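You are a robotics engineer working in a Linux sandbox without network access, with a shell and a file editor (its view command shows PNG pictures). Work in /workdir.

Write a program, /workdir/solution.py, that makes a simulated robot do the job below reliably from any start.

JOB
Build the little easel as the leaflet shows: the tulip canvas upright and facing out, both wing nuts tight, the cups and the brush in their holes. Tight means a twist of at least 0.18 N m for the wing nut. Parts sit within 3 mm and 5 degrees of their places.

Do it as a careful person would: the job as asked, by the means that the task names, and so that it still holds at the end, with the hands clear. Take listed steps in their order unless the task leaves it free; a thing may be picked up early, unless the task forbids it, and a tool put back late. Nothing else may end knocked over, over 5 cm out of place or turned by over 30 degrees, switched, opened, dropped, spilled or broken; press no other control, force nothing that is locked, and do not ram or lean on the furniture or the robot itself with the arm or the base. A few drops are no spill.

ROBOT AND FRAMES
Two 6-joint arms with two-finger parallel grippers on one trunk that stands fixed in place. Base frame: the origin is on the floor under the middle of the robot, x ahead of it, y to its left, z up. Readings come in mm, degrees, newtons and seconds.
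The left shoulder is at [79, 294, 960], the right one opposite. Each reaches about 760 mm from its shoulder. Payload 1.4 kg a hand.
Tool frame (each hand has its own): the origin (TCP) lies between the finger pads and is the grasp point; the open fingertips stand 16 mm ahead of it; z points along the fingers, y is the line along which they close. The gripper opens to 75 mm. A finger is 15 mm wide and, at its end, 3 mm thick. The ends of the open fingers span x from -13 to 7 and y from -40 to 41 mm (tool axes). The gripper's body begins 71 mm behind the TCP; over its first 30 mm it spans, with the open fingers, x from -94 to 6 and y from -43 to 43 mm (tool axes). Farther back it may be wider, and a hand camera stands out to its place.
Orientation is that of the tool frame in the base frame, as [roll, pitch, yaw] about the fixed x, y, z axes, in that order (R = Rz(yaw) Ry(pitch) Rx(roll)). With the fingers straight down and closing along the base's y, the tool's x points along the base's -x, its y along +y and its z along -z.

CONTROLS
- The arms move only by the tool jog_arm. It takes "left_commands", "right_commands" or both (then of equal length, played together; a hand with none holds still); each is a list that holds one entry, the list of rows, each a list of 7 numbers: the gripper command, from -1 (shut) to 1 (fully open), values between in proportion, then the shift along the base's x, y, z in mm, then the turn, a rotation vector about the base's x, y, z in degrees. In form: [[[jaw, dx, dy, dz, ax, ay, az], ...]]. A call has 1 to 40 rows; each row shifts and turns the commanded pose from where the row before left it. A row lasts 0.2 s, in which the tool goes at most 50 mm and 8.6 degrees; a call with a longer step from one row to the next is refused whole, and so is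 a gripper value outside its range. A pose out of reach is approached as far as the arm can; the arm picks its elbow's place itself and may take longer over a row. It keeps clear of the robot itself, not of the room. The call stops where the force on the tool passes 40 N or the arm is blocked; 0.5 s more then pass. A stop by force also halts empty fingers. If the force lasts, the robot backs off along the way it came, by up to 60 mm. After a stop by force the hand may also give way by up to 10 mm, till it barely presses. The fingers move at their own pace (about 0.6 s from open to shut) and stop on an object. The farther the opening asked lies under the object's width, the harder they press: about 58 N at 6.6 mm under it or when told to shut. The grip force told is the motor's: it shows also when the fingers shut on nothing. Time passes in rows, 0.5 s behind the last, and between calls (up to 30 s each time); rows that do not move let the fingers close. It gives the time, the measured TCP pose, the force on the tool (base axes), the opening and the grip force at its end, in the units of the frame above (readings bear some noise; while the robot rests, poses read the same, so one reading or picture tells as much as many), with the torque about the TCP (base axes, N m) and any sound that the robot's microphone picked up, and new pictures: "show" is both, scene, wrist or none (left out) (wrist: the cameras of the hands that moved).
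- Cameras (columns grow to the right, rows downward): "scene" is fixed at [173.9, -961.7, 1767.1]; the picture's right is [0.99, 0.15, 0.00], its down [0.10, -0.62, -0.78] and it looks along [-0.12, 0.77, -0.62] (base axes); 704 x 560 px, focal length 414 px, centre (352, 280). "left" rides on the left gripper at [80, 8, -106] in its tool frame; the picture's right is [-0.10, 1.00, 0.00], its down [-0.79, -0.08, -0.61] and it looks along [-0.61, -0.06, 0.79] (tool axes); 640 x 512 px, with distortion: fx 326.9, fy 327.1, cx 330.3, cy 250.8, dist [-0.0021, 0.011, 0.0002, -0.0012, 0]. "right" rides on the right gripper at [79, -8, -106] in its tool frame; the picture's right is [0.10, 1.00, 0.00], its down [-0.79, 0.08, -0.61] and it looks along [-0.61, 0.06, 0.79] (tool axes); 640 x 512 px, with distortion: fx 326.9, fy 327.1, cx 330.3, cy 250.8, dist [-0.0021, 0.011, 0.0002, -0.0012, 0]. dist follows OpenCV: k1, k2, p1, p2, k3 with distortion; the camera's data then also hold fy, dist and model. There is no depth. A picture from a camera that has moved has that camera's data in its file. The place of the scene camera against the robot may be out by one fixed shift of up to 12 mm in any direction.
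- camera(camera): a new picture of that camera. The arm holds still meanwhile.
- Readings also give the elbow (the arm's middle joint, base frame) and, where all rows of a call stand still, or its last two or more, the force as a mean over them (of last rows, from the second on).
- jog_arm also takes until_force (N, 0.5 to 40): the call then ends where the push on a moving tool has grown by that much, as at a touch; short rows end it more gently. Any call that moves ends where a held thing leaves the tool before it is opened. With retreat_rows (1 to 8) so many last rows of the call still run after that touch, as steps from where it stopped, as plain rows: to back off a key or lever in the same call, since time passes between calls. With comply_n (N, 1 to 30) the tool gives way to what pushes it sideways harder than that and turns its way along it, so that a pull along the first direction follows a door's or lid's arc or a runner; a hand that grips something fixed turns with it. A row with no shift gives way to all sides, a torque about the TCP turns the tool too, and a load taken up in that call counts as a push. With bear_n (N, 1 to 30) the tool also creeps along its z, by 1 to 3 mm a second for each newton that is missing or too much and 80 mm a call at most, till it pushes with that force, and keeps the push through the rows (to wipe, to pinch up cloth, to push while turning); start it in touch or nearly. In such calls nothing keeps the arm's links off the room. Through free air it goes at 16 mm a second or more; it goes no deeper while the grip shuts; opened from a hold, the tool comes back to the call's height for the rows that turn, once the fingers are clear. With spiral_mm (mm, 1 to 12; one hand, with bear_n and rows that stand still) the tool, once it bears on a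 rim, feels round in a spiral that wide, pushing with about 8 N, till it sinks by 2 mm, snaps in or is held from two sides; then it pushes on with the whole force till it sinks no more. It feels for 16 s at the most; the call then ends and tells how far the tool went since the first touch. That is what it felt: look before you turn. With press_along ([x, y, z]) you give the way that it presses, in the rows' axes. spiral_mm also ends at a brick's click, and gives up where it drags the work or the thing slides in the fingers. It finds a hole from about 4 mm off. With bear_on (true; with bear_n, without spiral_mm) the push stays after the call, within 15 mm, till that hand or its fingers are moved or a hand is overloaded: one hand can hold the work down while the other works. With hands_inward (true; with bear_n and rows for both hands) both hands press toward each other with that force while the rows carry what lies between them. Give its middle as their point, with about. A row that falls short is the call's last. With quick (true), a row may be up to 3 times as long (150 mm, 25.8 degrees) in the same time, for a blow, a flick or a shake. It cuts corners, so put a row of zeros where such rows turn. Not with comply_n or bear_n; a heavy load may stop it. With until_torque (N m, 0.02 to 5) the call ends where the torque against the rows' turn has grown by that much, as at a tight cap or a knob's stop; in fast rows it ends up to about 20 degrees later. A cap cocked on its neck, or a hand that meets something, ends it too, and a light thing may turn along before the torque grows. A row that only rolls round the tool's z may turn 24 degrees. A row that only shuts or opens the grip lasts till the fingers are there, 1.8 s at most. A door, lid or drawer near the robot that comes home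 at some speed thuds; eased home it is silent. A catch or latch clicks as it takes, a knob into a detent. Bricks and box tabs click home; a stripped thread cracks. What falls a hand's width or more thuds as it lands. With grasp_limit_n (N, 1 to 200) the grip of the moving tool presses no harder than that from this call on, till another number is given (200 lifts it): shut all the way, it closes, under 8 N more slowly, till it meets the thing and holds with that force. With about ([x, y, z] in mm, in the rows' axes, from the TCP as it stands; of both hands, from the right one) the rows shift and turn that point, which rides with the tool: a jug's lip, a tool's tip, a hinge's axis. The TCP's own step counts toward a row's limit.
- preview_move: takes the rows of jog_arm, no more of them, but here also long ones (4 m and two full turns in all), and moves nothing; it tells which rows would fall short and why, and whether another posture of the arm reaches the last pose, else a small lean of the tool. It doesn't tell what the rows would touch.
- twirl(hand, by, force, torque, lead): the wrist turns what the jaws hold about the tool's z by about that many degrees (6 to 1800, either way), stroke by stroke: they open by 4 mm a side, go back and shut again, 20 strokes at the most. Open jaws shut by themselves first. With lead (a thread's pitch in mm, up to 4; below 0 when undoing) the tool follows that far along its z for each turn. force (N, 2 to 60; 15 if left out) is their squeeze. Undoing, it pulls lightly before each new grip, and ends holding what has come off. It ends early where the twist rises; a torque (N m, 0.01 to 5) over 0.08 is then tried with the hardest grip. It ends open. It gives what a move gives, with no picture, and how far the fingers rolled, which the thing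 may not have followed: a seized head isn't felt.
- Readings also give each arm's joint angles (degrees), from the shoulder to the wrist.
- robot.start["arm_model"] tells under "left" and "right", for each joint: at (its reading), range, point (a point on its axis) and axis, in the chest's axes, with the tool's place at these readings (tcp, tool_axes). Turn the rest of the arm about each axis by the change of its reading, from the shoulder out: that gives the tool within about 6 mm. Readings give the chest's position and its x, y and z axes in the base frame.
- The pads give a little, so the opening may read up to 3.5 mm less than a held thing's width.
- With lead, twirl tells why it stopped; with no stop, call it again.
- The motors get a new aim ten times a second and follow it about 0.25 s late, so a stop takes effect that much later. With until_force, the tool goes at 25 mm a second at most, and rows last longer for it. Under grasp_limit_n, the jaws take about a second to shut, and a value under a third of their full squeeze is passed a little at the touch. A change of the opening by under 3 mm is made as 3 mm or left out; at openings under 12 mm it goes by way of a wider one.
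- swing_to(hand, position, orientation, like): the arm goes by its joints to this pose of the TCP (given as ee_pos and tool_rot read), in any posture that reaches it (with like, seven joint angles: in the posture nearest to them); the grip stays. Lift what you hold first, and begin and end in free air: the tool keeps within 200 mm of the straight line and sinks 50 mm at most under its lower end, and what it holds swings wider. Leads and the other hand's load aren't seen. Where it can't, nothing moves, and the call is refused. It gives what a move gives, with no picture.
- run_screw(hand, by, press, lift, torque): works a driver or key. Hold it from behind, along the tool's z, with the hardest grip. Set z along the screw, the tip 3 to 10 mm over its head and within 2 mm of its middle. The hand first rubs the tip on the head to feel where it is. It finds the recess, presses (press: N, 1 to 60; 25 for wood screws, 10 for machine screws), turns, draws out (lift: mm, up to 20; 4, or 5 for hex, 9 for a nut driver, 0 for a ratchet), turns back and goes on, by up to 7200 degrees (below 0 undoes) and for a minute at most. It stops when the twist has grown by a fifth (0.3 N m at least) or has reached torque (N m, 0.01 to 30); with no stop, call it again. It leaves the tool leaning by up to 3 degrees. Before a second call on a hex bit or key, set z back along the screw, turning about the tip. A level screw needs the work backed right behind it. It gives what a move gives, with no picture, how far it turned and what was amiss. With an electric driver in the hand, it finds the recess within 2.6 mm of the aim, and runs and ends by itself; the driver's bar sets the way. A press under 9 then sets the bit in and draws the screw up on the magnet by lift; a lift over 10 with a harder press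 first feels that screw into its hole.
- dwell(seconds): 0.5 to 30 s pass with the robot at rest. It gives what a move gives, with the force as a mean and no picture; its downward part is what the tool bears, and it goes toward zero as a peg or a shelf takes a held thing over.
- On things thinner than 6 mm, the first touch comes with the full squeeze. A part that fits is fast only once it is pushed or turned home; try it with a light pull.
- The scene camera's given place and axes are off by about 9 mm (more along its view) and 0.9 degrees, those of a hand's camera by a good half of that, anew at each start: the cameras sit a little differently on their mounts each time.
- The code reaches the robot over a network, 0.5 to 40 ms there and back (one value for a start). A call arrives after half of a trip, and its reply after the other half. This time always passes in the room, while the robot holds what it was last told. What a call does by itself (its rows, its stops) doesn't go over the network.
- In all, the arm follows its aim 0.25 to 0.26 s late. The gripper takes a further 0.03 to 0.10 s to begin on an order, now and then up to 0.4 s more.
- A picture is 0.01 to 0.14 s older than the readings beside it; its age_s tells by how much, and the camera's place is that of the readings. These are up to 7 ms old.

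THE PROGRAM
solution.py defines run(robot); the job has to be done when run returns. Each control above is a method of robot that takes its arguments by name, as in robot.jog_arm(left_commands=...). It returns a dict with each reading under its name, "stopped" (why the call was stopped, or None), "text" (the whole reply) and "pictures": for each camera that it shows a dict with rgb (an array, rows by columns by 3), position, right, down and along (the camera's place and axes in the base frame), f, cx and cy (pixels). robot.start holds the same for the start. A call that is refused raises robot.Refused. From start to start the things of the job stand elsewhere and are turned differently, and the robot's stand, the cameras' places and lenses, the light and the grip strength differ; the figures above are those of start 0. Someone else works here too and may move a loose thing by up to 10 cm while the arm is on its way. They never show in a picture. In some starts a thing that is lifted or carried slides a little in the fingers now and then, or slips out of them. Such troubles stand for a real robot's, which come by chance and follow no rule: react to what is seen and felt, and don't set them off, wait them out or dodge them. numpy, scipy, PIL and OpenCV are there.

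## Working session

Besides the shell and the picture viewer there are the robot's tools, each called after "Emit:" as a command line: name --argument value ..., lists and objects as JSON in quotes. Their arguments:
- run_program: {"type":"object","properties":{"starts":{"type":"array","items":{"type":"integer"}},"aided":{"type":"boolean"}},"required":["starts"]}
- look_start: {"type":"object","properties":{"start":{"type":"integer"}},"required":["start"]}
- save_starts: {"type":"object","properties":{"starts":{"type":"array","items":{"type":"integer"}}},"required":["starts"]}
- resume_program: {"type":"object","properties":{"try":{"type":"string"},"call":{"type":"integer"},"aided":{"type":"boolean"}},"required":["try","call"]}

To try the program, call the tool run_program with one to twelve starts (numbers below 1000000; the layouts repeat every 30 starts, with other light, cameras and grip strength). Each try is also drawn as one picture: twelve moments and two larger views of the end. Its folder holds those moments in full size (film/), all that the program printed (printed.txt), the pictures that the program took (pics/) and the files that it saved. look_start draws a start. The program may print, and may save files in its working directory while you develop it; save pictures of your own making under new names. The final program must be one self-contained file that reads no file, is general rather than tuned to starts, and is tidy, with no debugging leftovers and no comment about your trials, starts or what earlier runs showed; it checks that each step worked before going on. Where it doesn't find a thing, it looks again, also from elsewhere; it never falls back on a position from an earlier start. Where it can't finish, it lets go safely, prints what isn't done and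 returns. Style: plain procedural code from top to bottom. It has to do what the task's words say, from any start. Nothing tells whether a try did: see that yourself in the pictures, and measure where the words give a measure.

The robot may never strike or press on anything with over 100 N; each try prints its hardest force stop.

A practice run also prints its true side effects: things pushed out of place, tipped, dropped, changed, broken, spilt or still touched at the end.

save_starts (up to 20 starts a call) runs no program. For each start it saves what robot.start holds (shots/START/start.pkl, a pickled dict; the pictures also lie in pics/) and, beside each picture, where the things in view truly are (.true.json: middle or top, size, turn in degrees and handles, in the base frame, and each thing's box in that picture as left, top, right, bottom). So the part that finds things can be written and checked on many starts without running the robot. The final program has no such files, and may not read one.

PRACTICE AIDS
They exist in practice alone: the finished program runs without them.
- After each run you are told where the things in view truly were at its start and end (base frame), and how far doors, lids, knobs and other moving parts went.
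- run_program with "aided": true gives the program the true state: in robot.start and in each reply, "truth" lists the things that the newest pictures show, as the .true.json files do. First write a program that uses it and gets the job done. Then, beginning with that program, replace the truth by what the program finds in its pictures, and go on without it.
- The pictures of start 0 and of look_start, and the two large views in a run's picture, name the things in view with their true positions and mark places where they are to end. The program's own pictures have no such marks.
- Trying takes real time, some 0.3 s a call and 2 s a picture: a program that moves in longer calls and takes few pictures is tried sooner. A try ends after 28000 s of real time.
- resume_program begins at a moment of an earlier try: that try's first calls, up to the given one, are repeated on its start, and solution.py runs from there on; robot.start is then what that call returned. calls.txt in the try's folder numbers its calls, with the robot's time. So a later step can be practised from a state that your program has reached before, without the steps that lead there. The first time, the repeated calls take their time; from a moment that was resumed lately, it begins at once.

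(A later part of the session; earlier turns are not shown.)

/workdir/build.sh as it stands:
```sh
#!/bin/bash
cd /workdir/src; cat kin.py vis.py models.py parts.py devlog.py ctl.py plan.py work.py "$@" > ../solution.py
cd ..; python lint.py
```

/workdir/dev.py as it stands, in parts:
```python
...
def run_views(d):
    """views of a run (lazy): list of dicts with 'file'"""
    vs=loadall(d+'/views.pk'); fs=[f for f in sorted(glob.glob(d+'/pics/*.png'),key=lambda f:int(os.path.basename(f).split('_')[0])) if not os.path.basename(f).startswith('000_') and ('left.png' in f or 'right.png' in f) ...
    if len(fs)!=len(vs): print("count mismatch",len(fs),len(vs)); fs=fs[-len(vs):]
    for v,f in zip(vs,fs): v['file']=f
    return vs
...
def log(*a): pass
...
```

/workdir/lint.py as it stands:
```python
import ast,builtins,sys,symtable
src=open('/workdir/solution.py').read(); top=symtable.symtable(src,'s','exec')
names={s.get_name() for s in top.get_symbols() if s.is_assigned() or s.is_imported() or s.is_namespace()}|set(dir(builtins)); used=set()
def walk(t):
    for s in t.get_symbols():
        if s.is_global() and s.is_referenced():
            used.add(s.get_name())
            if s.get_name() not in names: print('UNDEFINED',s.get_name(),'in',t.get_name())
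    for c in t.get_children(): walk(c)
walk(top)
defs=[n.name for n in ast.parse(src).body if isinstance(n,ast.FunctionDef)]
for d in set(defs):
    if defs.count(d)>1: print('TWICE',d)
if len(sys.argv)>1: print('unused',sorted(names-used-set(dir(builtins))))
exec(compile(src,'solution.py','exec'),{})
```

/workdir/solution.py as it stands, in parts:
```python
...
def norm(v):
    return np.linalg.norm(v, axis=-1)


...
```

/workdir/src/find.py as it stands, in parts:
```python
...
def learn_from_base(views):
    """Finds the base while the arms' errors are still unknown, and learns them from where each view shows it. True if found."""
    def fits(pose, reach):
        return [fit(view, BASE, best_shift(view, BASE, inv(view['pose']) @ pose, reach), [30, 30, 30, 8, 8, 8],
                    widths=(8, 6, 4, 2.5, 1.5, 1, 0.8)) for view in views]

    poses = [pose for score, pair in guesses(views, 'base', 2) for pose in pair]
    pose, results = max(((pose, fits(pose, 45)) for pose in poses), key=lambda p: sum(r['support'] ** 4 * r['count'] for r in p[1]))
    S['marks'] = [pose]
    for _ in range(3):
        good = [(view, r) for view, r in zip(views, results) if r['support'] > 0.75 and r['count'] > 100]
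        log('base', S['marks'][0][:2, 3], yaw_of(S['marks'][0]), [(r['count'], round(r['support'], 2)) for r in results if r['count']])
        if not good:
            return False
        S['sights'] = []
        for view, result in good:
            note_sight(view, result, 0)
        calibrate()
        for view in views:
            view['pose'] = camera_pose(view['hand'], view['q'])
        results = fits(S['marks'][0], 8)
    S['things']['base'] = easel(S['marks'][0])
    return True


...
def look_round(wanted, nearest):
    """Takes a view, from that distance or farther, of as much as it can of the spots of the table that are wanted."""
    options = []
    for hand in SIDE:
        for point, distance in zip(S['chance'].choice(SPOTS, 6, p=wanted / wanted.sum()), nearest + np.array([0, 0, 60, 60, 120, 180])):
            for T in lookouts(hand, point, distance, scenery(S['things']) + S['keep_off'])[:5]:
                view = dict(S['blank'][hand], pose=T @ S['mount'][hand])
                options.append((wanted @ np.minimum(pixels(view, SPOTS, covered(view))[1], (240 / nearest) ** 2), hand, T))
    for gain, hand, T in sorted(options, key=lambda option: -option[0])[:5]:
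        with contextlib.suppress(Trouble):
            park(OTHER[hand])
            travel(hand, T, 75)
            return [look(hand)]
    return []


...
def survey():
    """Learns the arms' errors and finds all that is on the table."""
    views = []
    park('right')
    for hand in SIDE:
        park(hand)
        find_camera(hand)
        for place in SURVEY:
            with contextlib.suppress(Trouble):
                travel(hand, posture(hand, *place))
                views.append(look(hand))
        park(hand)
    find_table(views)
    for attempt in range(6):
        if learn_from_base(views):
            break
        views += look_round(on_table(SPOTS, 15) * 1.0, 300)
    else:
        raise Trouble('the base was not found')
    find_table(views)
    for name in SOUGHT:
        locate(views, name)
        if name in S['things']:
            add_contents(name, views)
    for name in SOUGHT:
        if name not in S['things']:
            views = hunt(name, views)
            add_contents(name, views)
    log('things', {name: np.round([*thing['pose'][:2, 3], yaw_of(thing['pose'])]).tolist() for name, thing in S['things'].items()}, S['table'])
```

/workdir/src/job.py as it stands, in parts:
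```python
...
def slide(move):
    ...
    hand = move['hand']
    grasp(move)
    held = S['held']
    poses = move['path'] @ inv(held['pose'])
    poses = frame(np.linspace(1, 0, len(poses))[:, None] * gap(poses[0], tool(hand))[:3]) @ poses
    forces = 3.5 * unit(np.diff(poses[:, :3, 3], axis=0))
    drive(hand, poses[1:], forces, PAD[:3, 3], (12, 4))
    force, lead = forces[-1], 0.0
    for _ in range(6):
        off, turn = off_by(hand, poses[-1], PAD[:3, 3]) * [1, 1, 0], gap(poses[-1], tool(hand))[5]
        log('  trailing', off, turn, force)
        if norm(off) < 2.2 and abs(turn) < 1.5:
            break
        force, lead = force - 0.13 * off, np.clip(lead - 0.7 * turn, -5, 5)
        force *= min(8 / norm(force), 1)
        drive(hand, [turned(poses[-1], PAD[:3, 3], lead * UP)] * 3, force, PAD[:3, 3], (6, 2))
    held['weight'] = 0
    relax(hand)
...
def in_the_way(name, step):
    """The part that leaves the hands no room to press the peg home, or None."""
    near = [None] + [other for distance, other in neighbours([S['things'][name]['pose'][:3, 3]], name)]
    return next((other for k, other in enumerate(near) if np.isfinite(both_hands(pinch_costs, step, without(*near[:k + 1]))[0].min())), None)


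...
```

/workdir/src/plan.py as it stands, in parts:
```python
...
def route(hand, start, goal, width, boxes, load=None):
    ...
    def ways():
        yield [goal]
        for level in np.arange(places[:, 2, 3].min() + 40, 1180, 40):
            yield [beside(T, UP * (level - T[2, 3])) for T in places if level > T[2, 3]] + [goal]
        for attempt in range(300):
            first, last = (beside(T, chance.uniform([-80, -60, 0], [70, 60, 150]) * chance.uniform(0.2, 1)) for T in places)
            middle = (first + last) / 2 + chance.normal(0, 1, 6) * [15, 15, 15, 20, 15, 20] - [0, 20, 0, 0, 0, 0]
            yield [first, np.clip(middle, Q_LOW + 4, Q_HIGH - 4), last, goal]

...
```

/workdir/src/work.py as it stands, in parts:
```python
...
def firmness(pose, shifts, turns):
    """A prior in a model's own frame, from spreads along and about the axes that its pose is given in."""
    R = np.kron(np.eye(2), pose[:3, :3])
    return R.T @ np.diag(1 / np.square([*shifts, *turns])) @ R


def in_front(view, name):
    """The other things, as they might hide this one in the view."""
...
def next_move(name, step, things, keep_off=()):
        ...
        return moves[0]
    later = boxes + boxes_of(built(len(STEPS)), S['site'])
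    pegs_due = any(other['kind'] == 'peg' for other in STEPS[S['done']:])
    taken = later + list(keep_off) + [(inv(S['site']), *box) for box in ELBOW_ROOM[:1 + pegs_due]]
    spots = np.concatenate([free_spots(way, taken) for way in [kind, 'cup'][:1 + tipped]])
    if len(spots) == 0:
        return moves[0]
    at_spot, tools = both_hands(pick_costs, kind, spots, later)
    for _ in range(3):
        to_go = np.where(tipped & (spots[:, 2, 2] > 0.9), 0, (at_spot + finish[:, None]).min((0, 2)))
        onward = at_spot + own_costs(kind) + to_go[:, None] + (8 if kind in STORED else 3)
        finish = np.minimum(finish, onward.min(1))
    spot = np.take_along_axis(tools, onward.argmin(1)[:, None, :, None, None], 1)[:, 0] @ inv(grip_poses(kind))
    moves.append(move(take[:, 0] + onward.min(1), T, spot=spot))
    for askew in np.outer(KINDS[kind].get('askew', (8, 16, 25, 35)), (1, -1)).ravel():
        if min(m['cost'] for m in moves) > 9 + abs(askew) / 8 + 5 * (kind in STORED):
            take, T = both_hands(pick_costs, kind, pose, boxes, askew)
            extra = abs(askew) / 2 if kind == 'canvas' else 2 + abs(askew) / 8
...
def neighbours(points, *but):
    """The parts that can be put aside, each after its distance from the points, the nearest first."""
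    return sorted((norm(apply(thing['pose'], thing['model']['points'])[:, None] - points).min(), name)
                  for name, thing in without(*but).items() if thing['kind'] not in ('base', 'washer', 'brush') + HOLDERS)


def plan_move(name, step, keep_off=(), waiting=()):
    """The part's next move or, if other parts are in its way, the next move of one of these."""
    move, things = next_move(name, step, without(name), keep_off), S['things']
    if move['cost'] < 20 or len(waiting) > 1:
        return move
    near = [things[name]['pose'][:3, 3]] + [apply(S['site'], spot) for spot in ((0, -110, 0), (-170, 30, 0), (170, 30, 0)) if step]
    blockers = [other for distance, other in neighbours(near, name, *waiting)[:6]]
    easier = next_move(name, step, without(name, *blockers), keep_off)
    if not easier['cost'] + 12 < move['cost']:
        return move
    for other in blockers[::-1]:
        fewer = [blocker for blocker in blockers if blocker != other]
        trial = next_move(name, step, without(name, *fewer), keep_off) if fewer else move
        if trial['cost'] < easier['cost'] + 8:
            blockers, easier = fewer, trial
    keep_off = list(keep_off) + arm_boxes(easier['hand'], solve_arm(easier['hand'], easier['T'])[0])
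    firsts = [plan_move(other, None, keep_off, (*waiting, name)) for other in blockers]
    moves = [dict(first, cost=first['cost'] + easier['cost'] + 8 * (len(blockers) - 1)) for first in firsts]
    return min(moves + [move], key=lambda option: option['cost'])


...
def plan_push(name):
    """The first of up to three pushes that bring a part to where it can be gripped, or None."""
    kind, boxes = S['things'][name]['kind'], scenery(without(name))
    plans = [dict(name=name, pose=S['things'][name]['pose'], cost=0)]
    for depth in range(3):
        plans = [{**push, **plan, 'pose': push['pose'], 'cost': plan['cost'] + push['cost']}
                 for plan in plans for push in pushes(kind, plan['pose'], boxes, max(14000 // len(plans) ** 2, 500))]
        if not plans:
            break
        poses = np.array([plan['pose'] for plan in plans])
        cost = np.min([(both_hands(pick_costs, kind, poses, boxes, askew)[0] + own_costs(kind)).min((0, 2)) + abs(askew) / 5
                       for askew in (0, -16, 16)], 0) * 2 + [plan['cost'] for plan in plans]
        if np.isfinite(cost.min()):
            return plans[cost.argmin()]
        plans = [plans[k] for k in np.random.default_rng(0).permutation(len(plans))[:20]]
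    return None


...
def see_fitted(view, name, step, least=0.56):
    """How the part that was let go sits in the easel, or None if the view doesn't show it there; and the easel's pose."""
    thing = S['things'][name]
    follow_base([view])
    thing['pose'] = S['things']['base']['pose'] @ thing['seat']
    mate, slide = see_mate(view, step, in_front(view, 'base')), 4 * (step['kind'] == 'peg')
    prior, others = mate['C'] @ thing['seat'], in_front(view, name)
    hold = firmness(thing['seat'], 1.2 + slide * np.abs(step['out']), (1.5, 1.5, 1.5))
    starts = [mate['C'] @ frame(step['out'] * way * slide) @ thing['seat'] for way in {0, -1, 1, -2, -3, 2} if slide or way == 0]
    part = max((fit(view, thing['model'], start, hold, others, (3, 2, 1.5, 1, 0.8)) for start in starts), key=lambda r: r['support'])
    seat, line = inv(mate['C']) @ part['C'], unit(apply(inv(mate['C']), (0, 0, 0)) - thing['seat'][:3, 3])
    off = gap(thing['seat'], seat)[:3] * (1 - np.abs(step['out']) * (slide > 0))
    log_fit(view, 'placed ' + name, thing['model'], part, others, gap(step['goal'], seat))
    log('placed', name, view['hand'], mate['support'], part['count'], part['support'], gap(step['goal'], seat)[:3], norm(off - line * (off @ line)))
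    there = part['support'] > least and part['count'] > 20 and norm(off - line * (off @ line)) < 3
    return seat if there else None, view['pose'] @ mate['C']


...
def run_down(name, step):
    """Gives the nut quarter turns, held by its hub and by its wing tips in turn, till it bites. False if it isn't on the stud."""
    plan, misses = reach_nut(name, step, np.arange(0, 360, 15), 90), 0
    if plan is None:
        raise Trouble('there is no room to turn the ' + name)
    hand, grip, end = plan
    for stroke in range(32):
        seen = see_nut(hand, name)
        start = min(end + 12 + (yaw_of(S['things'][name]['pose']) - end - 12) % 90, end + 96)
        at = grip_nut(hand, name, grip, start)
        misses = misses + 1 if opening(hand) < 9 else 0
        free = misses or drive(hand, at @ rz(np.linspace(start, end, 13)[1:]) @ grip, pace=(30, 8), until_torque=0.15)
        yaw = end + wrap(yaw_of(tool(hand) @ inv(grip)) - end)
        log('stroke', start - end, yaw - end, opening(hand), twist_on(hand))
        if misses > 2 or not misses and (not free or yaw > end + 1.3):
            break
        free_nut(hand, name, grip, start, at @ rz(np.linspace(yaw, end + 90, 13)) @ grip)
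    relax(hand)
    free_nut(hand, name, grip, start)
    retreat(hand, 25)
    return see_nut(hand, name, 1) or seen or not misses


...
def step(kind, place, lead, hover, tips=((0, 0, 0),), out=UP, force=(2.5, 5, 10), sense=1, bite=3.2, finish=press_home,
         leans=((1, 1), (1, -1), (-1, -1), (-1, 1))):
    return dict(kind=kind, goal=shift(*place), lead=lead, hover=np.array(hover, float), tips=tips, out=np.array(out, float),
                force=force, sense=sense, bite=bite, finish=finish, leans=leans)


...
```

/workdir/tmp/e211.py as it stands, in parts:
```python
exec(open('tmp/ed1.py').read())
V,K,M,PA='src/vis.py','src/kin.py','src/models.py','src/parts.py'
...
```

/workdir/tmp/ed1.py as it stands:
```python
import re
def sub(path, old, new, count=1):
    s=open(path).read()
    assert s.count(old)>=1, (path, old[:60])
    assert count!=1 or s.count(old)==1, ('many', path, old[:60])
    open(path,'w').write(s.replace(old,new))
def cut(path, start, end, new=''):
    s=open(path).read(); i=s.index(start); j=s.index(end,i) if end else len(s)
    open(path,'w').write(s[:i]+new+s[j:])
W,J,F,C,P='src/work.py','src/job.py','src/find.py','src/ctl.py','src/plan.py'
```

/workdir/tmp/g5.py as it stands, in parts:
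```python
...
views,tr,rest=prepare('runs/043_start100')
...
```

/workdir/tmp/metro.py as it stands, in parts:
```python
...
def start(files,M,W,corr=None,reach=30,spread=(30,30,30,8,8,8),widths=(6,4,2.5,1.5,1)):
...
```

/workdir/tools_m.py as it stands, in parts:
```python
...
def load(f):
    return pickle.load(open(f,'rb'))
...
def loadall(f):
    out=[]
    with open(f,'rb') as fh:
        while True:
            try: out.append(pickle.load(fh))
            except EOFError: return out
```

```bash
cd /workdir && export OMP_NUM_THREADS=1 && cat > tmp/e212.py <<'EOF'
exec(open('tmp/ed1.py').read())
sub(P,"        for attempt in range(300):","        for _ in range(300):")
sub(W,"blockers = [other for distance, other in","blockers = [other for _, other in")
sub(W,"    for depth in range(3):\n        plans","    for _ in range(3):\n        plans")
sub(W,"    prior, others = mate['C'] @ thing['seat'], in_front(view, name)\n    hold = firmness(thing['seat'], 1.2 + slide * np.abs(step['out']), (1.5, 1.5, 1.5))\n",
"    hold, others = firmness(thing['seat'], 1.2 + slide * np.abs(step['out']), (1.5, 1.5, 1.5)), in_front(view, name)\n")
sub(W,"for stroke in range(32)","for _ in range(32)")
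sub(F,"poses = [pose for score, pair in","poses = [pose for _, pair in")
sub(F,"for gain, hand, T in sorted","for _, hand, T in sorted")
sub(F,"    for attempt in range(6):\n        if learn","    for _ in range(6):\n        if learn")
sub(J,"[other for distance, other in neighbours([S","[other for _, other in neighbours([S")
EOF
python tmp/e212.py; cat > tmp/t213.py <<'EOF'
import glob,re
exec(open('/workdir/dev.py').read())
runs=0
for d in sorted(glob.glob('runs/04[3-79]*')+glob.glob('runs/050*')):
    if not os.path.exists(d+'/calls.pk'): continue
    L=open(d+'/log.txt').read(); runs+=1
    ev=re.findall(r'\[(\d+)\] TROUBLE the (.*?) slipped',L)
    if not ev: continue
    calls={c['n']:c for c in loadall(d+'/calls.pk')}; vs=loadall(d+'/views.pk')
    for n,name in ev:
        n=int(n); g=max(int(a) for a in re.findall(r'\[(\d+)\] gripped',L) if int(a)<=n)
        c=calls[max(k for k in calls if k<=n)]; h=c['hand']; dp=np.array(c['now'][h+'_ee_pos'])-calls[max(k for k in calls if k<=g)]['now'][h+'_ee_pos']
        key={'peg':'peg','ledge':'canvas ledge','canvas':'tulip','base':'easel base'}.get(name.split()[0],name.split()[0])
        after=[[(t['centre'][2],t['tilt']) for t in v['truth'] or [] if key in t['name']] for v in vs if v['n']>n]
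        print(d[5:],name,'calls after grip',n-g,'moved',dp.round(),next((a for a in after if a),None))
print(runs)
EOF
python tmp/t213.py | cut -c1-160
```

```text
045_start120 ledge calls after grip 3 moved [ 10.  -6. 102.] [(753.0, 0)]
045_start120 cup 2 calls after grip 3 moved [-26. -62. 155.] [(757.0, 90), (761.0, 0)]
045_start129 clamp calls after grip 2 moved [ 0.  1. 42.] [(746.0, 0)]
045_start133 washer 2 calls after grip 14 moved [-83. 245. 193.] [(741.0, 180)]
045_start141 base calls after grip 2 moved [22. 65. 15.] [(753.0, 0)]
045_start144 base calls after grip 2 moved [-50. -89.  14.] [(753.0, 0)]
045_start147 washer 1 calls after grip 2 moved [-1.  3. 35.] [(741.0, 0)]
046_start158 base calls after grip 2 moved [11.  3. 11.] [(753.0, 0)]
046_start160 ledge calls after grip 2 moved [-3.  0. 38.] [(753.0, 0)]
046_start176 clamp calls after grip 3 moved [-0.  0. 44.] [(746.0, 0)]
046_start178 ledge calls after grip 3 moved [ 36. -66.  83.] [(753.0, 0)]
046_start178 ledge calls after grip 3 moved [  42. -192.   60.] [(753.0, 0)]
047_start183 upright 2 calls after grip 2 moved [-0.  0. 36.] [(848.0, 0), (748.0, 90)]
047_start186 base calls after grip 2 moved [-81. -14.  12.] [(753.0, 0)]
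047_start186 ledge calls after grip 2 moved [ 2. -0. 45.] [(753.0, 0)]
047_start196 base calls after grip 2 moved [-80. -95.  11.] [(753.0, 0)]
049_start213 clamp calls after grip 3 moved [ 41. -17. 181.] [(746.0, 0)]
049_start218 base calls after grip 2 moved [-61.  78.  12.] [(753.0, 0)]
050_start221 ledge calls after grip 3 moved [ 10.  -7. 139.] [(753.0, 0)]
050_start221 ledge calls after grip 3 moved [ 4. -0. 51.] [(753.0, 0)]
050_start231 base calls after grip 2 moved [-64. -42.  13.] [(753.0, 0)]
050_start238 upright 1 calls after grip 2 moved [-1. -1. 32.] [(848.0, 0), (748.0, 90)]
050_start238 upright 1 calls after grip 2 moved [-2. -2. 44.] [(848.0, 0), (748.0, 90)]
050_start248 base calls after grip 2 moved [ 3. 50. 12.] [(753.0, 0)]
050_start248 ledge calls after grip 2 moved [-4. -0. 35.] [(753.0, 0)]
60
```

```bash
cd /workdir && export OMP_NUM_THREADS=1 && ls runs/050_start240/pics | head -6; head -5 runs/050_start240/calls.txt | cut -c1-150; grep -n "def run_views" -A12 dev.py | cut -c1-200; cat runs/050_start240/pics/$(ls runs/050_start240/pics | grep json | sed -n 5p) | cut -c1-600
```

```text
000_left.json
000_left.png
000_right.json
000_right.png
000_scene.json
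000_scene.png
1 3.4 s jog_arm
2 6.9 s jog_arm
3 8.6 s jog_arm
4 8.6 s camera
5 10.2 s jog_arm
29:def run_views(d):
30-    """views of a run (lazy): list of dicts with 'file'"""
31-    vs=loadall(d+'/views.pk'); fs=[f for f in sorted(glob.glob(d+'/pics/*.png'),key=lambda f:int(os.path.basename(f).split('_')[0])) if not os.path.basename(f).startswith('000_') and ('left.png' in
32-    if len(fs)!=len(vs): print("count mismatch",len(fs),len(vs)); fs=fs[-len(vs):]
33-    for v,f in zip(vs,fs): v['file']=f
34-    return vs
35-def full(v):
36-    w=make_view({'rgb':cv2.imread(v['file'])[:,:,::-1],'f':v['fx'],'fy':v['fy'],'cx':v['cx'],'cy':v['cy'],'dist':v['dist']}); w.update(v)
37-    w['blocked']=cover(w,gripper(round(v['opening'])),inv(v['mount']),3); return w
38-def rd(r,h): return frame(r[h+'_ee_pos'],Rotation.from_euler('xyz',r[h+'_tool_rot'],degrees=True).as_matrix())
39-def log(*a): pass
40-def truth_pose(t):
41-    c=np.array(t['centre'],float); n=t['name']; T=shift(*c)@rz(t['yaw'])
{"position": [162.5, 438.3, 1092.1], "right": [-0.4126, 0.9106, 0.0191], "down": [0.6121, 0.2617, 0.7462], "along": [0.6745, 0.3196, -0.6655], "f": 326.9, "cx": 330.3, "cy": 250.8, "fy": 327.1, "dist": [-0.0021, 0.011, 0.0002, -0.0012, 0], "model": "radial", "age_s": 0.049}
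```

```bash
cd /workdir && export OMP_NUM_THREADS=1 && cat > replay.py <<'EOF'
# feeds solution.py the logged replies of a dev run: python replay.py RUN_DIR [calls]
import sys,os,re
exec(open('/workdir/dev.py').read())
d=os.path.abspath(sys.argv[1]); limit=int(sys.argv[2]) if len(sys.argv)>2 else 10**6
views={v['n']:v for v in run_views(d)}; calls={c['n']:c for c in loadall(d+'/calls.pk')}
class End(BaseException): pass
class R:
    class Refused(Exception): pass
    def __init__(s):
        s.n=0; s.worst=0
        s.start=pickle.load(open(glob.glob('/workdir/shots/%d/start.pkl'%(int(d.split('start')[1])%30))[0],'rb'))
        s.start=dict(s.start); c=calls[1]; h=c['hand']; T=c['aims'][0]
        s.start.update({k:v for k,v in c['now'].items()})
        s.start[h+'_ee_pos']=T[:3,3].tolist(); s.start[h+'_tool_rot']=Rotation.from_matrix(T[:3,:3]).as_euler('xyz',degrees=True).tolist(); s.now=s.start
    def step(s,table,what):
        s.n+=1
        if s.n>limit: raise End('limit')
        if table is not None and s.n not in table: raise End('call %d is not a %s'%(s.n,what))
    def jog_arm(s,**kw):
        s.step(calls,'move'); c=calls[s.n]; rows=np.array(kw[c['hand']+'_commands'][0])
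        diff=norm(G['S']['aim'][c['hand']][:3,3]+rows[:,1:4].sum(0)-c['aims'][-1][:3,3]); s.worst=max(s.worst,diff)
        if diff>3: raise End('call %d differs by %.1f'%(s.n,diff))
        s.now=c['now']; return s.now
    def swing_to(s,**kw): s.step(None,''); return dict(s.now,stopped=None)
    def camera(s,camera):
        s.step(views,'view'); v=views[s.n]
        return {'pictures':{camera:{'rgb':cv2.imread(v['file'])[:,:,::-1].copy(),'f':v['fx'],'fy':v['fy'],'cx':v['cx'],'cy':v['cy'],'dist':v['dist']}}}
G={}; exec(compile(open('/workdir/solution.py').read(),'solution.py','exec'),G); r=R(); os.chdir('/tmp')
try: G['run'](r)
except End as e: print('ended:',e)
print('calls',r.n,'of',max(calls),'done',G['S']['done'],'largest difference %.2f'%r.worst)
EOF
python strip.py; python lint.py; (timeout 550 python replay.py runs/050_start240 > tmp/r1.txt 2>&1 &  timeout 550 python replay.py runs/050_start239 > tmp/r2.txt 2>&1; wait); tail -4 tmp/r1.txt tmp/r2.txt
```

```text
never read in press_home {'hands'}
2767 lines, longest 150tail: option used in invalid context -- 4
```

```bash
cd /workdir && tail -n 4 tmp/r1.txt; tail -n 4 tmp/r2.txt
```

```text
The easel is built.
calls 1015 of 1015 done 15 largest difference 0.64
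The easel is built.
calls 1096 of 1096 done 15 largest difference 0.36
```

```bash
cd /workdir && export OMP_NUM_THREADS=1 && ./build.sh find.py job.py && cp solution.py tmp/solution_051.py && timeout 200 python replay.py runs/050_start240 130 2>&1 | tail -n 2; rm -rf runs/047*/pics; rm -f /tmp/state_*.pk /tmp/calls.pk /tmp/views.pk /tmp/fits.pk /tmp/log.txt
```

```text
ended: limit
calls 131 of 1015 done 1 largest difference 0.00
```

Emit:
run_program --starts '[280,275,264,266,267,256,241,246,258,262]' --aided true

```text
start 280: the program ran to its end; ended at 2310 s after 1087 calls; force stops 0; side effects: none; picture: runs/051_start280/film.png
truly, at the start (base frame, mm): easel base middle [471.0, 70.0, 753.0], turned -86.0 degrees; canvas ledge middle [441.0, -352.0, 753.0], turned 15.0 degrees; tulip canvas middle [475.0, 310.0, 790.0], turned -90.0 degrees; canvas clamp middle [380.0, 350.0, 746.0], turned 89.0 degrees; easel crossbar middle [269.0, -129.0, 746.0], turned -24.0 degrees; red paintbrush middle [465.0, -130.0, 809.0], turned -90.0 degrees; easel upright middle [305.0, 338.0, 748.0], turned 90.0 degrees; ledge peg middle [339.0, 66.0, 747.0], turned -1.0 degrees; washer middle [474.0, -187.0, 757.0], turned -87.0 degrees; dipper cup middle [322.0, -221.0, 761.0], turned -3.0 degrees; easel upright middle [230.0, 369.0, 748.0], turned 85.0 degrees; ledge peg middle [272.0, 63.0, 747.0], turned 132.0 degrees; washer middle [465.0, -230.0, 757.0], turned -90.0 degrees; dipper cup middle [537.0, -236.0, 761.0], turned 31.0 degrees; leaflet middle [699.0, 94.0, 873.0], turned -86.0 degrees
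truly, at the end (base frame, mm): easel base middle [397.0, 146.0, 753.0], turned -72.0 degrees; canvas ledge middle [420.0, 153.0, 808.0], turned -72.0 degrees; tulip canvas middle [411.0, 152.0, 853.0], turned -72.0 degrees; canvas clamp middle [416.0, 152.0, 904.0], turned -72.0 degrees; easel crossbar middle [430.0, 157.0, 932.0], turned -72.0 degrees; red paintbrush middle [383.0, 34.0, 811.0], turned -12.0 degrees; easel upright middle [447.0, 104.0, 849.0], turned 105.0 degrees; washer middle [447.0, 104.0, 939.0], turned 17.0 degrees; dipper cup middle [362.0, 88.0, 767.0], turned 105.0 degrees; ledge peg middle [438.0, 101.0, 788.0], turned -75.0 degrees; dipper cup middle [337.0, 173.0, 767.0], turned 34.0 degrees; wing nut middle [447.0, 104.0, 948.0], turned -169.0 degrees
The easel is built.
calls 1087 cpu 287

start 275: the program ran to its end; ended at 2052 s after 1020 calls; force stops 0; side effects: none; picture: runs/051_start275/film.png
truly, at the start (base frame, mm): easel base middle [423.0, 169.0, 753.0], turned -91.0 degrees; canvas ledge middle [390.0, -211.0, 753.0], turned 95.0 degrees; tulip canvas middle [475.0, 410.0, 790.0], turned -90.0 degrees; canvas clamp middle [384.0, 415.0, 746.0], turned -88.0 degrees; easel crossbar middle [249.0, -235.0, 746.0], turned -14.0 degrees; red paintbrush middle [465.0, -30.0, 809.0], turned -90.0 degrees; easel upright middle [294.0, 431.0, 748.0], turned 92.0 degrees; ledge peg middle [277.0, 245.0, 747.0], turned -64.0 degrees; washer middle [458.0, -87.0, 757.0], turned -87.0 degrees; dipper cup middle [201.0, 190.0, 761.0], turned -31.0 degrees; easel upright middle [177.0, 420.0, 748.0], turned 91.0 degrees; ledge peg middle [231.0, 44.0, 747.0], turned 92.0 degrees; washer middle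 [465.0, -130.0, 757.0], turned -90.0 degrees; dipper cup middle [539.0, -142.0, 761.0], turned -98.0 degrees; wing nut middle [536.0, -18.0, 748.0], turned 127.0 degrees; wing nut middle [278.0, -153.0, 748.0], turned 22.0 degrees
truly, at the end (base frame, mm): easel base middle [396.0, 114.0, 753.0], turned -109.0 degrees; canvas ledge middle [418.0, 106.0, 807.0], turned -109.0 degrees; tulip canvas middle [410.0, 110.0, 853.0], turned -109.0 degrees; canvas clamp middle [415.0, 108.0, 904.0], turned -109.0 degrees; easel crossbar middle [429.0, 103.0, 932.0], turned 71.0 degrees; red paintbrush middle [316.0, 33.0, 811.0], turned -97.0 degrees; easel upright middle [410.0, 51.0, 848.0], turned 68.0 degrees; ledge peg middle [438.0, 158.0, 788.0], turned -111.0 degrees; washer middle [411.0, 51.0, 939.0], turned 138.0 degrees; dipper cup middle [333.0, 88.0, 767.0], turned -176.0 degrees; easel upright middle [447.0, 155.0, 848.0], turned 70.0 degrees; ledge peg middle [402.0, 54.0, 788.0], turned -112.0 degrees; dipper cup middle [363.0, 172.0, 767.0], turned -133.0 degrees; wing nut middle [410.0, 51.0, 948.0], turned 137.0 degrees
The easel is built.
calls 1020 cpu 207

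start 264: the program ran to its end; ended at 802 s after 360 calls; force stops 0; side effects: none; picture: runs/051_start264/film.png
truly, at the start (base frame, mm): easel base middle [431.0, -74.0, 753.0], turned 179.0 degrees; canvas ledge middle [439.0, -522.0, 753.0], turned 75.0 degrees; tulip canvas middle [525.0, 110.0, 790.0], turned -90.0 degrees; canvas clamp middle [450.0, 120.0, 746.0], turned -95.0 degrees; easel crossbar middle [304.0, -448.0, 746.0], turned -72.0 degrees; red paintbrush middle [515.0, -330.0, 809.0], turned -90.0 degrees; easel upright middle [358.0, 162.0, 748.0], turned 82.0 degrees; washer middle [515.0, -385.0, 757.0], turned -90.0 degrees; dipper cup middle [466.0, -224.0, 761.0], turned -36.0 degrees; easel upright middle [249.0, 170.0, 748.0], turned 84.0 degrees; ledge peg middle [221.0, -76.0, 747.0], turned -162.0 degrees; washer middle [515.0, -430.0, 757.0], turned -90.0 degrees; dipper cup middle [261.0, -145.0, 761.0], turned -8.0 degrees; wing nut middle [334.0, -214.0, 748.0], turned -128.0 degrees; wing nut middle [268.0, -54.0, 748.0], turned 70.0 degrees; leaflet middle [752.0, -172.0, 873.0], turned -92.0 degrees
truly, at the end (base frame, mm): easel base middle [419.0, -73.0, 753.0], turned -83.0 degrees; canvas ledge middle [439.0, -522.0, 753.0], turned 75.0 degrees; tulip canvas middle [525.0, 110.0, 790.0], turned -90.0 degrees; canvas clamp middle [424.0, 357.0, 746.0], turned -52.0 degrees; easel crossbar middle [304.0, -448.0, 746.0], turned -72.0 degrees; red paintbrush middle [515.0, -330.0, 809.0], turned -90.0 degrees; easel upright middle [461.0, -123.0, 848.0], turned 98.0 degrees; washer middle [515.0, -385.0, 757.0], turned -90.0 degrees; dipper cup middle [373.0, -412.0, 761.0], turned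 -129.0 degrees; easel upright middle [447.0, -14.0, 848.0], turned 97.0 degrees; washer middle [515.0, -430.0, 757.0], turned -90.0 degrees; dipper cup middle [266.0, -143.0, 761.0], turned -8.0 degrees; wing nut middle [432.0, -369.0, 748.0], turned 119.0 degrees
Stopped because the peg 2 is not where it was - still to be fitted: peg, ledge, canvas, clamp, crossbar, washer, washer, nut, nut, cup, cup, brush
calls 360 cpu 159

start 266: the program ran to its end; ended at 2112 s after 1105 calls; force stops 0; side effects: none; picture: runs/051_start266/film.png
truly, at the start (base frame, mm): easel base middle [551.0, -193.0, 753.0], turned -7.0 degrees; canvas ledge middle [511.0, -548.0, 753.0], turned 158.0 degrees; tulip canvas middle [625.0, 110.0, 790.0], turned -90.0 degrees; canvas clamp middle [556.0, 104.0, 746.0], turned -93.0 degrees; easel crossbar middle [475.0, -347.0, 746.0], turned -13.0 degrees; red paintbrush middle [615.0, -330.0, 809.0], turned -90.0 degrees; easel upright middle [467.0, 137.0, 748.0], turned 81.0 degrees; ledge peg middle [407.0, -42.0, 747.0], turned 33.0 degrees; washer middle [615.0, -385.0, 757.0], turned -90.0 degrees; dipper cup middle [323.0, -128.0, 761.0], turned -16.0 degrees; easel upright middle [351.0, 165.0, 748.0], turned 101.0 degrees; ledge peg middle [353.0, -204.0, 747.0], turned 57.0 degrees; washer middle [615.0, -430.0, 757.0], turned -90.0 degrees; dipper cup middle [334.0, -478.0, 761.0], turned 153.0 degrees; wing nut middle [479.0, -66.0, 748.0], turned -157.0 degrees; wing nut middle [570.0, -417.0, 748.0], turned 107.0 degrees
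truly, at the end (base frame, mm): easel base middle [413.0, -126.0, 753.0], turned -104.0 degrees; canvas ledge middle [437.0, -132.0, 808.0], turned -104.0 degrees; tulip canvas middle [429.0, -129.0, 853.0], turned -104.0 degrees; canvas clamp middle [433.0, -131.0, 904.0], turned -104.0 degrees; easel crossbar middle [448.0, -134.0, 932.0], turned 76.0 degrees; red paintbrush middle [341.0, -213.0, 811.0], turned -14.0 degrees; easel upright middle [434.0, -187.0, 848.0], turned 73.0 degrees; ledge peg middle [452.0, -79.0, 788.0], turned -105.0 degrees; washer middle [433.0, -187.0, 939.0], turned -6.0 degrees; dipper cup middle [353.0, -157.0, 767.0], turned 48.0 degrees; easel upright middle [461.0, -81.0, 848.0], turned 75.0 degrees; ledge peg middle [425.0, -185.0, 788.0], turned -108.0 degrees; dipper cup middle [376.0, -71.0, 767.0], turned 109.0 degrees; wing nut middle [434.0, -187.0, 948.0], turned 159.0 degrees
The easel is built.
calls 1105 cpu 251

start 267: the program ran to its end; ended at 2142 s after 1090 calls; force stops 0; side effects: none; picture: runs/051_start267/film.png
truly, at the start (base frame, mm): easel base middle [427.0, 226.0, 753.0], turned 5.0 degrees; canvas ledge middle [374.0, -136.0, 753.0], turned -87.0 degrees; tulip canvas middle [475.0, 410.0, 790.0], turned -90.0 degrees; canvas clamp middle [401.0, 410.0, 746.0], turned 83.0 degrees; easel crossbar middle [531.0, -32.0, 746.0], turned -93.0 degrees; red paintbrush middle [465.0, -30.0, 809.0], turned -90.0 degrees; easel upright middle [305.0, 438.0, 748.0], turned 90.0 degrees; ledge peg middle [202.0, 140.0, 747.0], turned -95.0 degrees; washer middle [475.0, -84.0, 757.0], turned -87.0 degrees; dipper cup middle [480.0, -210.0, 761.0], turned -27.0 degrees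; easel upright middle [203.0, 477.0, 748.0], turned 85.0 degrees; ledge peg middle [263.0, -52.0, 747.0], turned 103.0 degrees; washer middle [465.0, -130.0, 757.0], turned -90.0 degrees; dipper cup middle [254.0, 190.0, 761.0], turned 28.0 degrees; wing nut middle [342.0, 87.0, 748.0], turned -79.0 degrees; wing nut middle [286.0, -238.0, 748.0], turned 64.0 degrees
truly, at the end (base frame, mm): easel base middle [390.0, 111.0, 753.0], turned -109.0 degrees; canvas ledge middle [413.0, 103.0, 807.0], turned -109.0 degrees; tulip canvas middle [405.0, 107.0, 853.0], turned -109.0 degrees; canvas clamp middle [409.0, 105.0, 904.0], turned -109.0 degrees; easel crossbar middle [423.0, 100.0, 932.0], turned -108.0 degrees; red paintbrush middle [311.0, 30.0, 811.0], turned -94.0 degrees; easel upright middle [405.0, 48.0, 848.0], turned 69.0 degrees; ledge peg middle [396.0, 51.0, 788.0], turned -111.0 degrees; washer middle [405.0, 47.0, 939.0], turned -11.0 degrees; dipper cup middle [329.0, 84.0, 767.0], turned -30.0 degrees; easel upright middle [440.0, 152.0, 848.0], turned 70.0 degrees; ledge peg middle [432.0, 155.0, 788.0], turned -111.0 degrees; washer middle [440.0, 152.0, 939.0], turned -158.0 degrees; dipper cup middle [358.0, 170.0, 767.0], turned 113.0 degrees; wing nut middle [405.0, 48.0, 948.0], turned -160.0 degrees; wing nut middle [440.0, 152.0, 948.0], turned 129.0 degrees
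The easel is built.
calls 1090 cpu 218

start 256: the program ran to its end; ended at 2123 s after 1079 calls; force stops 0; side effects: none; picture: runs/051_start256/film.png
truly, at the start (base frame, mm): easel base middle [452.0, 66.0, 753.0], turned -176.0 degrees; canvas ledge middle [440.0, -204.0, 753.0], turned -89.0 degrees; tulip canvas middle [525.0, 310.0, 790.0], turned -90.0 degrees; canvas clamp middle [439.0, 402.0, 746.0], turned 95.0 degrees; easel crossbar middle [306.0, -304.0, 746.0], turned 77.0 degrees; red paintbrush middle [515.0, -130.0, 809.0], turned -90.0 degrees; easel upright middle [359.0, 389.0, 748.0], turned 94.0 degrees; ledge peg middle [480.0, 202.0, 747.0], turned 90.0 degrees; washer middle [515.0, -185.0, 757.0], turned -90.0 degrees; dipper cup middle [328.0, -142.0, 761.0], turned 149.0 degrees; easel upright middle [238.0, 334.0, 748.0], turned 86.0 degrees; ledge peg middle [224.0, 180.0, 747.0], turned -170.0 degrees; dipper cup middle [591.0, -67.0, 761.0], turned 18.0 degrees; wing nut middle [280.0, 119.0, 748.0], turned -165.0 degrees; wing nut middle [236.0, -47.0, 748.0], turned 10.0 degrees
truly, at the end (base frame, mm): easel base middle [396.0, 27.0, 753.0], turned -96.0 degrees; canvas ledge middle [420.0, 24.0, 807.0], turned -96.0 degrees; tulip canvas middle [412.0, 26.0, 853.0], turned -96.0 degrees; canvas clamp middle [416.0, 25.0, 904.0], turned -96.0 degrees; easel crossbar middle [431.0, 23.0, 932.0], turned 85.0 degrees; red paintbrush middle [336.0, -70.0, 811.0], turned -48.0 degrees; easel upright middle [425.0, -31.0, 849.0], turned 82.0 degrees; ledge peg middle [416.0, -30.0, 788.0], turned -97.0 degrees; dipper cup middle [352.0, 77.0, 767.0], turned 173.0 degrees; easel upright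 middle [437.0, 78.0, 848.0], turned 83.0 degrees; ledge peg middle [427.0, 79.0, 788.0], turned -98.0 degrees; washer middle [436.0, 78.0, 939.0], turned -5.0 degrees; dipper cup middle [342.0, -12.0, 767.0], turned 26.0 degrees; wing nut middle [437.0, 78.0, 948.0], turned 63.0 degrees
The easel is built.
calls 1079 cpu 177

start 241: the program ran to its end; ended at 2043 s after 1033 calls; force stops 0; side effects: none; picture: runs/051_start241/film.png
truly, at the start (base frame, mm): easel base middle [446.0, -69.0, 753.0], turned 96.0 degrees; canvas ledge middle [621.0, -210.0, 753.0], turned -91.0 degrees; tulip canvas middle [575.0, 160.0, 790.0], turned -90.0 degrees; canvas clamp middle [490.0, 205.0, 746.0], turned -83.0 degrees; easel crossbar middle [376.0, -322.0, 746.0], turned -61.0 degrees; red paintbrush middle [565.0, -280.0, 809.0], turned -90.0 degrees; easel upright middle [407.0, 208.0, 748.0], turned 89.0 degrees; ledge peg middle [266.0, 76.0, 747.0], turned -21.0 degrees; washer middle [565.0, -335.0, 757.0], turned -90.0 degrees; dipper cup middle [286.0, -122.0, 761.0], turned 134.0 degrees; easel upright middle [325.0, 215.0, 748.0], turned 93.0 degrees; ledge peg middle [574.0, 21.0, 747.0], turned -171.0 degrees; washer middle [565.0, -380.0, 757.0], turned -90.0 degrees; dipper cup middle [515.0, -495.0, 761.0], turned 116.0 degrees; wing nut middle [312.0, 18.0, 748.0], turned -118.0 degrees; wing nut middle [288.0, -273.0, 748.0], turned -94.0 degrees
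truly, at the end (base frame, mm): easel base middle [417.0, -66.0, 753.0], turned -95.0 degrees; canvas ledge middle [441.0, -68.0, 808.0], turned -94.0 degrees; tulip canvas middle [432.0, -66.0, 853.0], turned -94.0 degrees; canvas clamp middle [437.0, -68.0, 904.0], turned -94.0 degrees; easel crossbar middle [452.0, -70.0, 932.0], turned 86.0 degrees; red paintbrush middle [361.0, -165.0, 811.0], turned -79.0 degrees; easel upright middle [456.0, -15.0, 848.0], turned 84.0 degrees; ledge peg middle [438.0, -123.0, 788.0], turned -97.0 degrees; washer middle [447.0, -124.0, 939.0], turned -41.0 degrees; dipper cup middle [364.0, -108.0, 767.0], turned -123.0 degrees; easel upright middle [447.0, -124.0, 848.0], turned 83.0 degrees; ledge peg middle [447.0, -13.0, 788.0], turned -96.0 degrees; dipper cup middle [370.0, -19.0, 767.0], turned 122.0 degrees; wing nut middle [447.0, -124.0, 948.0], turned 165.0 degrees
The easel is built.
calls 1033 cpu 180

start 246: the program ran to its end; ended at 2063 s after 1038 calls; force stops 0; side effects: none; picture: runs/051_start246/film.png
truly, at the start (base frame, mm): easel base middle [534.0, -3.0, 753.0], turned 93.0 degrees; canvas ledge middle [439.0, -254.0, 753.0], turned -86.0 degrees; tulip canvas middle [525.0, 260.0, 790.0], turned -90.0 degrees; canvas clamp middle [455.0, 313.0, 746.0], turned -92.0 degrees; easel crossbar middle [318.0, -361.0, 746.0], turned 129.0 degrees; red paintbrush middle [515.0, -180.0, 809.0], turned -90.0 degrees; easel upright middle [372.0, 305.0, 748.0], turned 96.0 degrees; ledge peg middle [356.0, 15.0, 747.0], turned 179.0 degrees; washer middle [512.0, -237.0, 757.0], turned -91.0 degrees; dipper cup middle [380.0, -104.0, 761.0], turned -5.0 degrees; easel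 upright middle [287.0, 279.0, 748.0], turned 88.0 degrees; ledge peg middle [244.0, -47.0, 747.0], turned -172.0 degrees; washer middle [515.0, -280.0, 757.0], turned -90.0 degrees; dipper cup middle [324.0, -163.0, 761.0], turned -52.0 degrees; wing nut middle [353.0, 164.0, 748.0], turned 147.0 degrees; wing nut middle [401.0, 12.0, 748.0], turned -73.0 degrees
truly, at the end (base frame, mm): easel base middle [393.0, 70.0, 753.0], turned -92.0 degrees; canvas ledge middle [418.0, 69.0, 807.0], turned -92.0 degrees; tulip canvas middle [409.0, 71.0, 853.0], turned -91.0 degrees; canvas clamp middle [413.0, 70.0, 904.0], turned -92.0 degrees; easel crossbar middle [428.0, 70.0, 932.0], turned -91.0 degrees; red paintbrush middle [343.0, -31.0, 811.0], turned -91.0 degrees; easel upright middle [427.0, 14.0, 848.0], turned 86.0 degrees; ledge peg middle [421.0, 125.0, 788.0], turned -94.0 degrees; dipper cup middle [344.0, 117.0, 767.0], turned -81.0 degrees; easel upright middle [430.0, 124.0, 848.0], turned 87.0 degrees; ledge peg middle [418.0, 15.0, 788.0], turned -93.0 degrees; dipper cup middle [343.0, 28.0, 767.0], turned -156.0 degrees
The easel is built.
calls 1038 cpu 199

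start 258: the program ran to its end; ended at 2177 s after 1142 calls; force stops 0; side effects: none; picture: runs/051_start258/film.png
truly, at the start (base frame, mm): easel base middle [566.0, -47.0, 753.0], turned 88.0 degrees; canvas ledge middle [503.0, -327.0, 753.0], turned -62.0 degrees; tulip canvas middle [625.0, 210.0, 790.0], turned -90.0 degrees; canvas clamp middle [545.0, 193.0, 746.0], turned -85.0 degrees; easel crossbar middle [408.0, -32.0, 746.0], turned 120.0 degrees; red paintbrush middle [615.0, -230.0, 809.0], turned -90.0 degrees; easel upright middle [463.0, 242.0, 748.0], turned 93.0 degrees; ledge peg middle [317.0, 15.0, 747.0], turned -7.0 degrees; washer middle [615.0, -285.0, 757.0], turned -90.0 degrees; dipper cup middle [387.0, -177.0, 761.0], turned -58.0 degrees; easel upright middle [337.0, 228.0, 748.0], turned 98.0 degrees; ledge peg middle [464.0, 114.0, 747.0], turned -92.0 degrees; washer middle [615.0, -330.0, 757.0], turned -90.0 degrees; dipper cup middle [388.0, -404.0, 761.0], turned -11.0 degrees; wing nut middle [406.0, -259.0, 748.0], turned 119.0 degrees; wing nut middle [340.0, 95.0, 748.0], turned -150.0 degrees
truly, at the end (base frame, mm): easel base middle [401.0, -55.0, 753.0], turned -106.0 degrees; canvas ledge middle [424.0, -61.0, 807.0], turned -106.0 degrees; tulip canvas middle [415.0, -58.0, 853.0], turned -106.0 degrees; canvas clamp middle [420.0, -60.0, 904.0], turned -106.0 degrees; easel crossbar middle [435.0, -65.0, 932.0], turned 74.0 degrees; red paintbrush middle [327.0, -140.0, 811.0], turned -15.0 degrees; easel upright middle [419.0, -117.0, 849.0], turned 72.0 degrees; ledge peg middle [411.0, -114.0, 788.0], turned -107.0 degrees; dipper cup middle [366.0, 2.0, 767.0], turned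 15.0 degrees; easel upright middle [449.0, -12.0, 849.0], turned 74.0 degrees; ledge peg middle [440.0, -9.0, 788.0], turned -106.0 degrees; washer middle [449.0, -11.0, 939.0], turned -22.0 degrees; dipper cup middle [340.0, -84.0, 767.0], turned -161.0 degrees; wing nut middle [419.0, -117.0, 948.0], turned 179.0 degrees; wing nut middle [449.0, -12.0, 948.0], turned -166.0 degrees
The easel is built.
calls 1142 cpu 266

start 262: the program ran to its end; ended at 2118 s after 1084 calls; force stops 0; side effects: none; picture: runs/051_start262/film.png
truly, at the start (base frame, mm): easel base middle [605.0, -15.0, 753.0], turned 89.0 degrees; canvas ledge middle [577.0, -470.0, 753.0], turned 0.0 degrees; tulip canvas middle [625.0, 210.0, 790.0], turned -90.0 degrees; canvas clamp middle [549.0, 300.0, 746.0], turned 85.0 degrees; easel crossbar middle [380.0, -223.0, 746.0], turned 155.0 degrees; red paintbrush middle [615.0, -230.0, 809.0], turned -90.0 degrees; easel upright middle [449.0, 219.0, 748.0], turned 91.0 degrees; ledge peg middle [459.0, 49.0, 747.0], turned 22.0 degrees; washer middle [615.0, -284.0, 757.0], turned -94.0 degrees; dipper cup middle [473.0, -18.0, 761.0], turned 109.0 degrees; easel upright middle [350.0, 254.0, 748.0], turned 97.0 degrees; ledge peg middle [475.0, -136.0, 747.0], turned 1.0 degrees; washer middle [615.0, -330.0, 757.0], turned -90.0 degrees; dipper cup middle [371.0, -374.0, 761.0], turned 153.0 degrees; wing nut middle [516.0, -282.0, 748.0], turned 17.0 degrees; wing nut middle [346.0, -39.0, 748.0], turned -101.0 degrees
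truly, at the end (base frame, mm): easel base middle [399.0, -14.0, 753.0], turned -106.0 degrees; canvas ledge middle [423.0, -20.0, 808.0], turned -106.0 degrees; tulip canvas middle [414.0, -18.0, 853.0], turned -106.0 degrees; canvas clamp middle [418.0, -19.0, 904.0], turned -106.0 degrees; easel crossbar middle [433.0, -24.0, 932.0], turned -106.0 degrees; red paintbrush middle [325.0, -99.0, 811.0], turned -32.0 degrees; easel upright middle [448.0, 29.0, 848.0], turned 73.0 degrees; ledge peg middle [439.0, 32.0, 788.0], turned -107.0 degrees; washer middle [418.0, -76.0, 939.0], turned -25.0 degrees; dipper cup middle [364.0, 43.0, 767.0], turned 123.0 degrees; easel upright middle [418.0, -76.0, 849.0], turned 72.0 degrees; ledge peg middle [409.0, -73.0, 788.0], turned -107.0 degrees; dipper cup middle [338.0, -43.0, 767.0], turned 2.0 degrees; wing nut middle [418.0, -76.0, 948.0], turned 26.0 degrees
The easel is built.
calls 1084 cpu 269
```

```bash
cd /workdir && export OMP_NUM_THREADS=1 && python tmp/fin.py 051 2>&1 | tail -30; wc -l runs/051_start264/log.txt; ls runs/051_start264 | head -20
```

```text
051_start241 15 cup1[ 2.3 -0.9  0. ] y-143 t0
051_start246 15 cup0[-1.3  1.5  0. ] y-64 t0
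051_start256 15 
051_start258 15 canva0[-1.  -1.7  0. ] y0 t1
051_start262 15 
051_start264 3 
051_start266 15 
051_start267 15 
051_start275 15 
051_start280 15 
1460 runs/051_start264/log.txt
calls.pk
calls.txt
film
film.png
fits.pk
log.txt
pics
printed.txt
solution.py
state_105.pk
state_106.pk
state_109.pk
state_129.pk
state_145.pk
state_158.pk
state_171.pk
state_172.pk
state_186.pk
state_199.pk
state_200.pk
```

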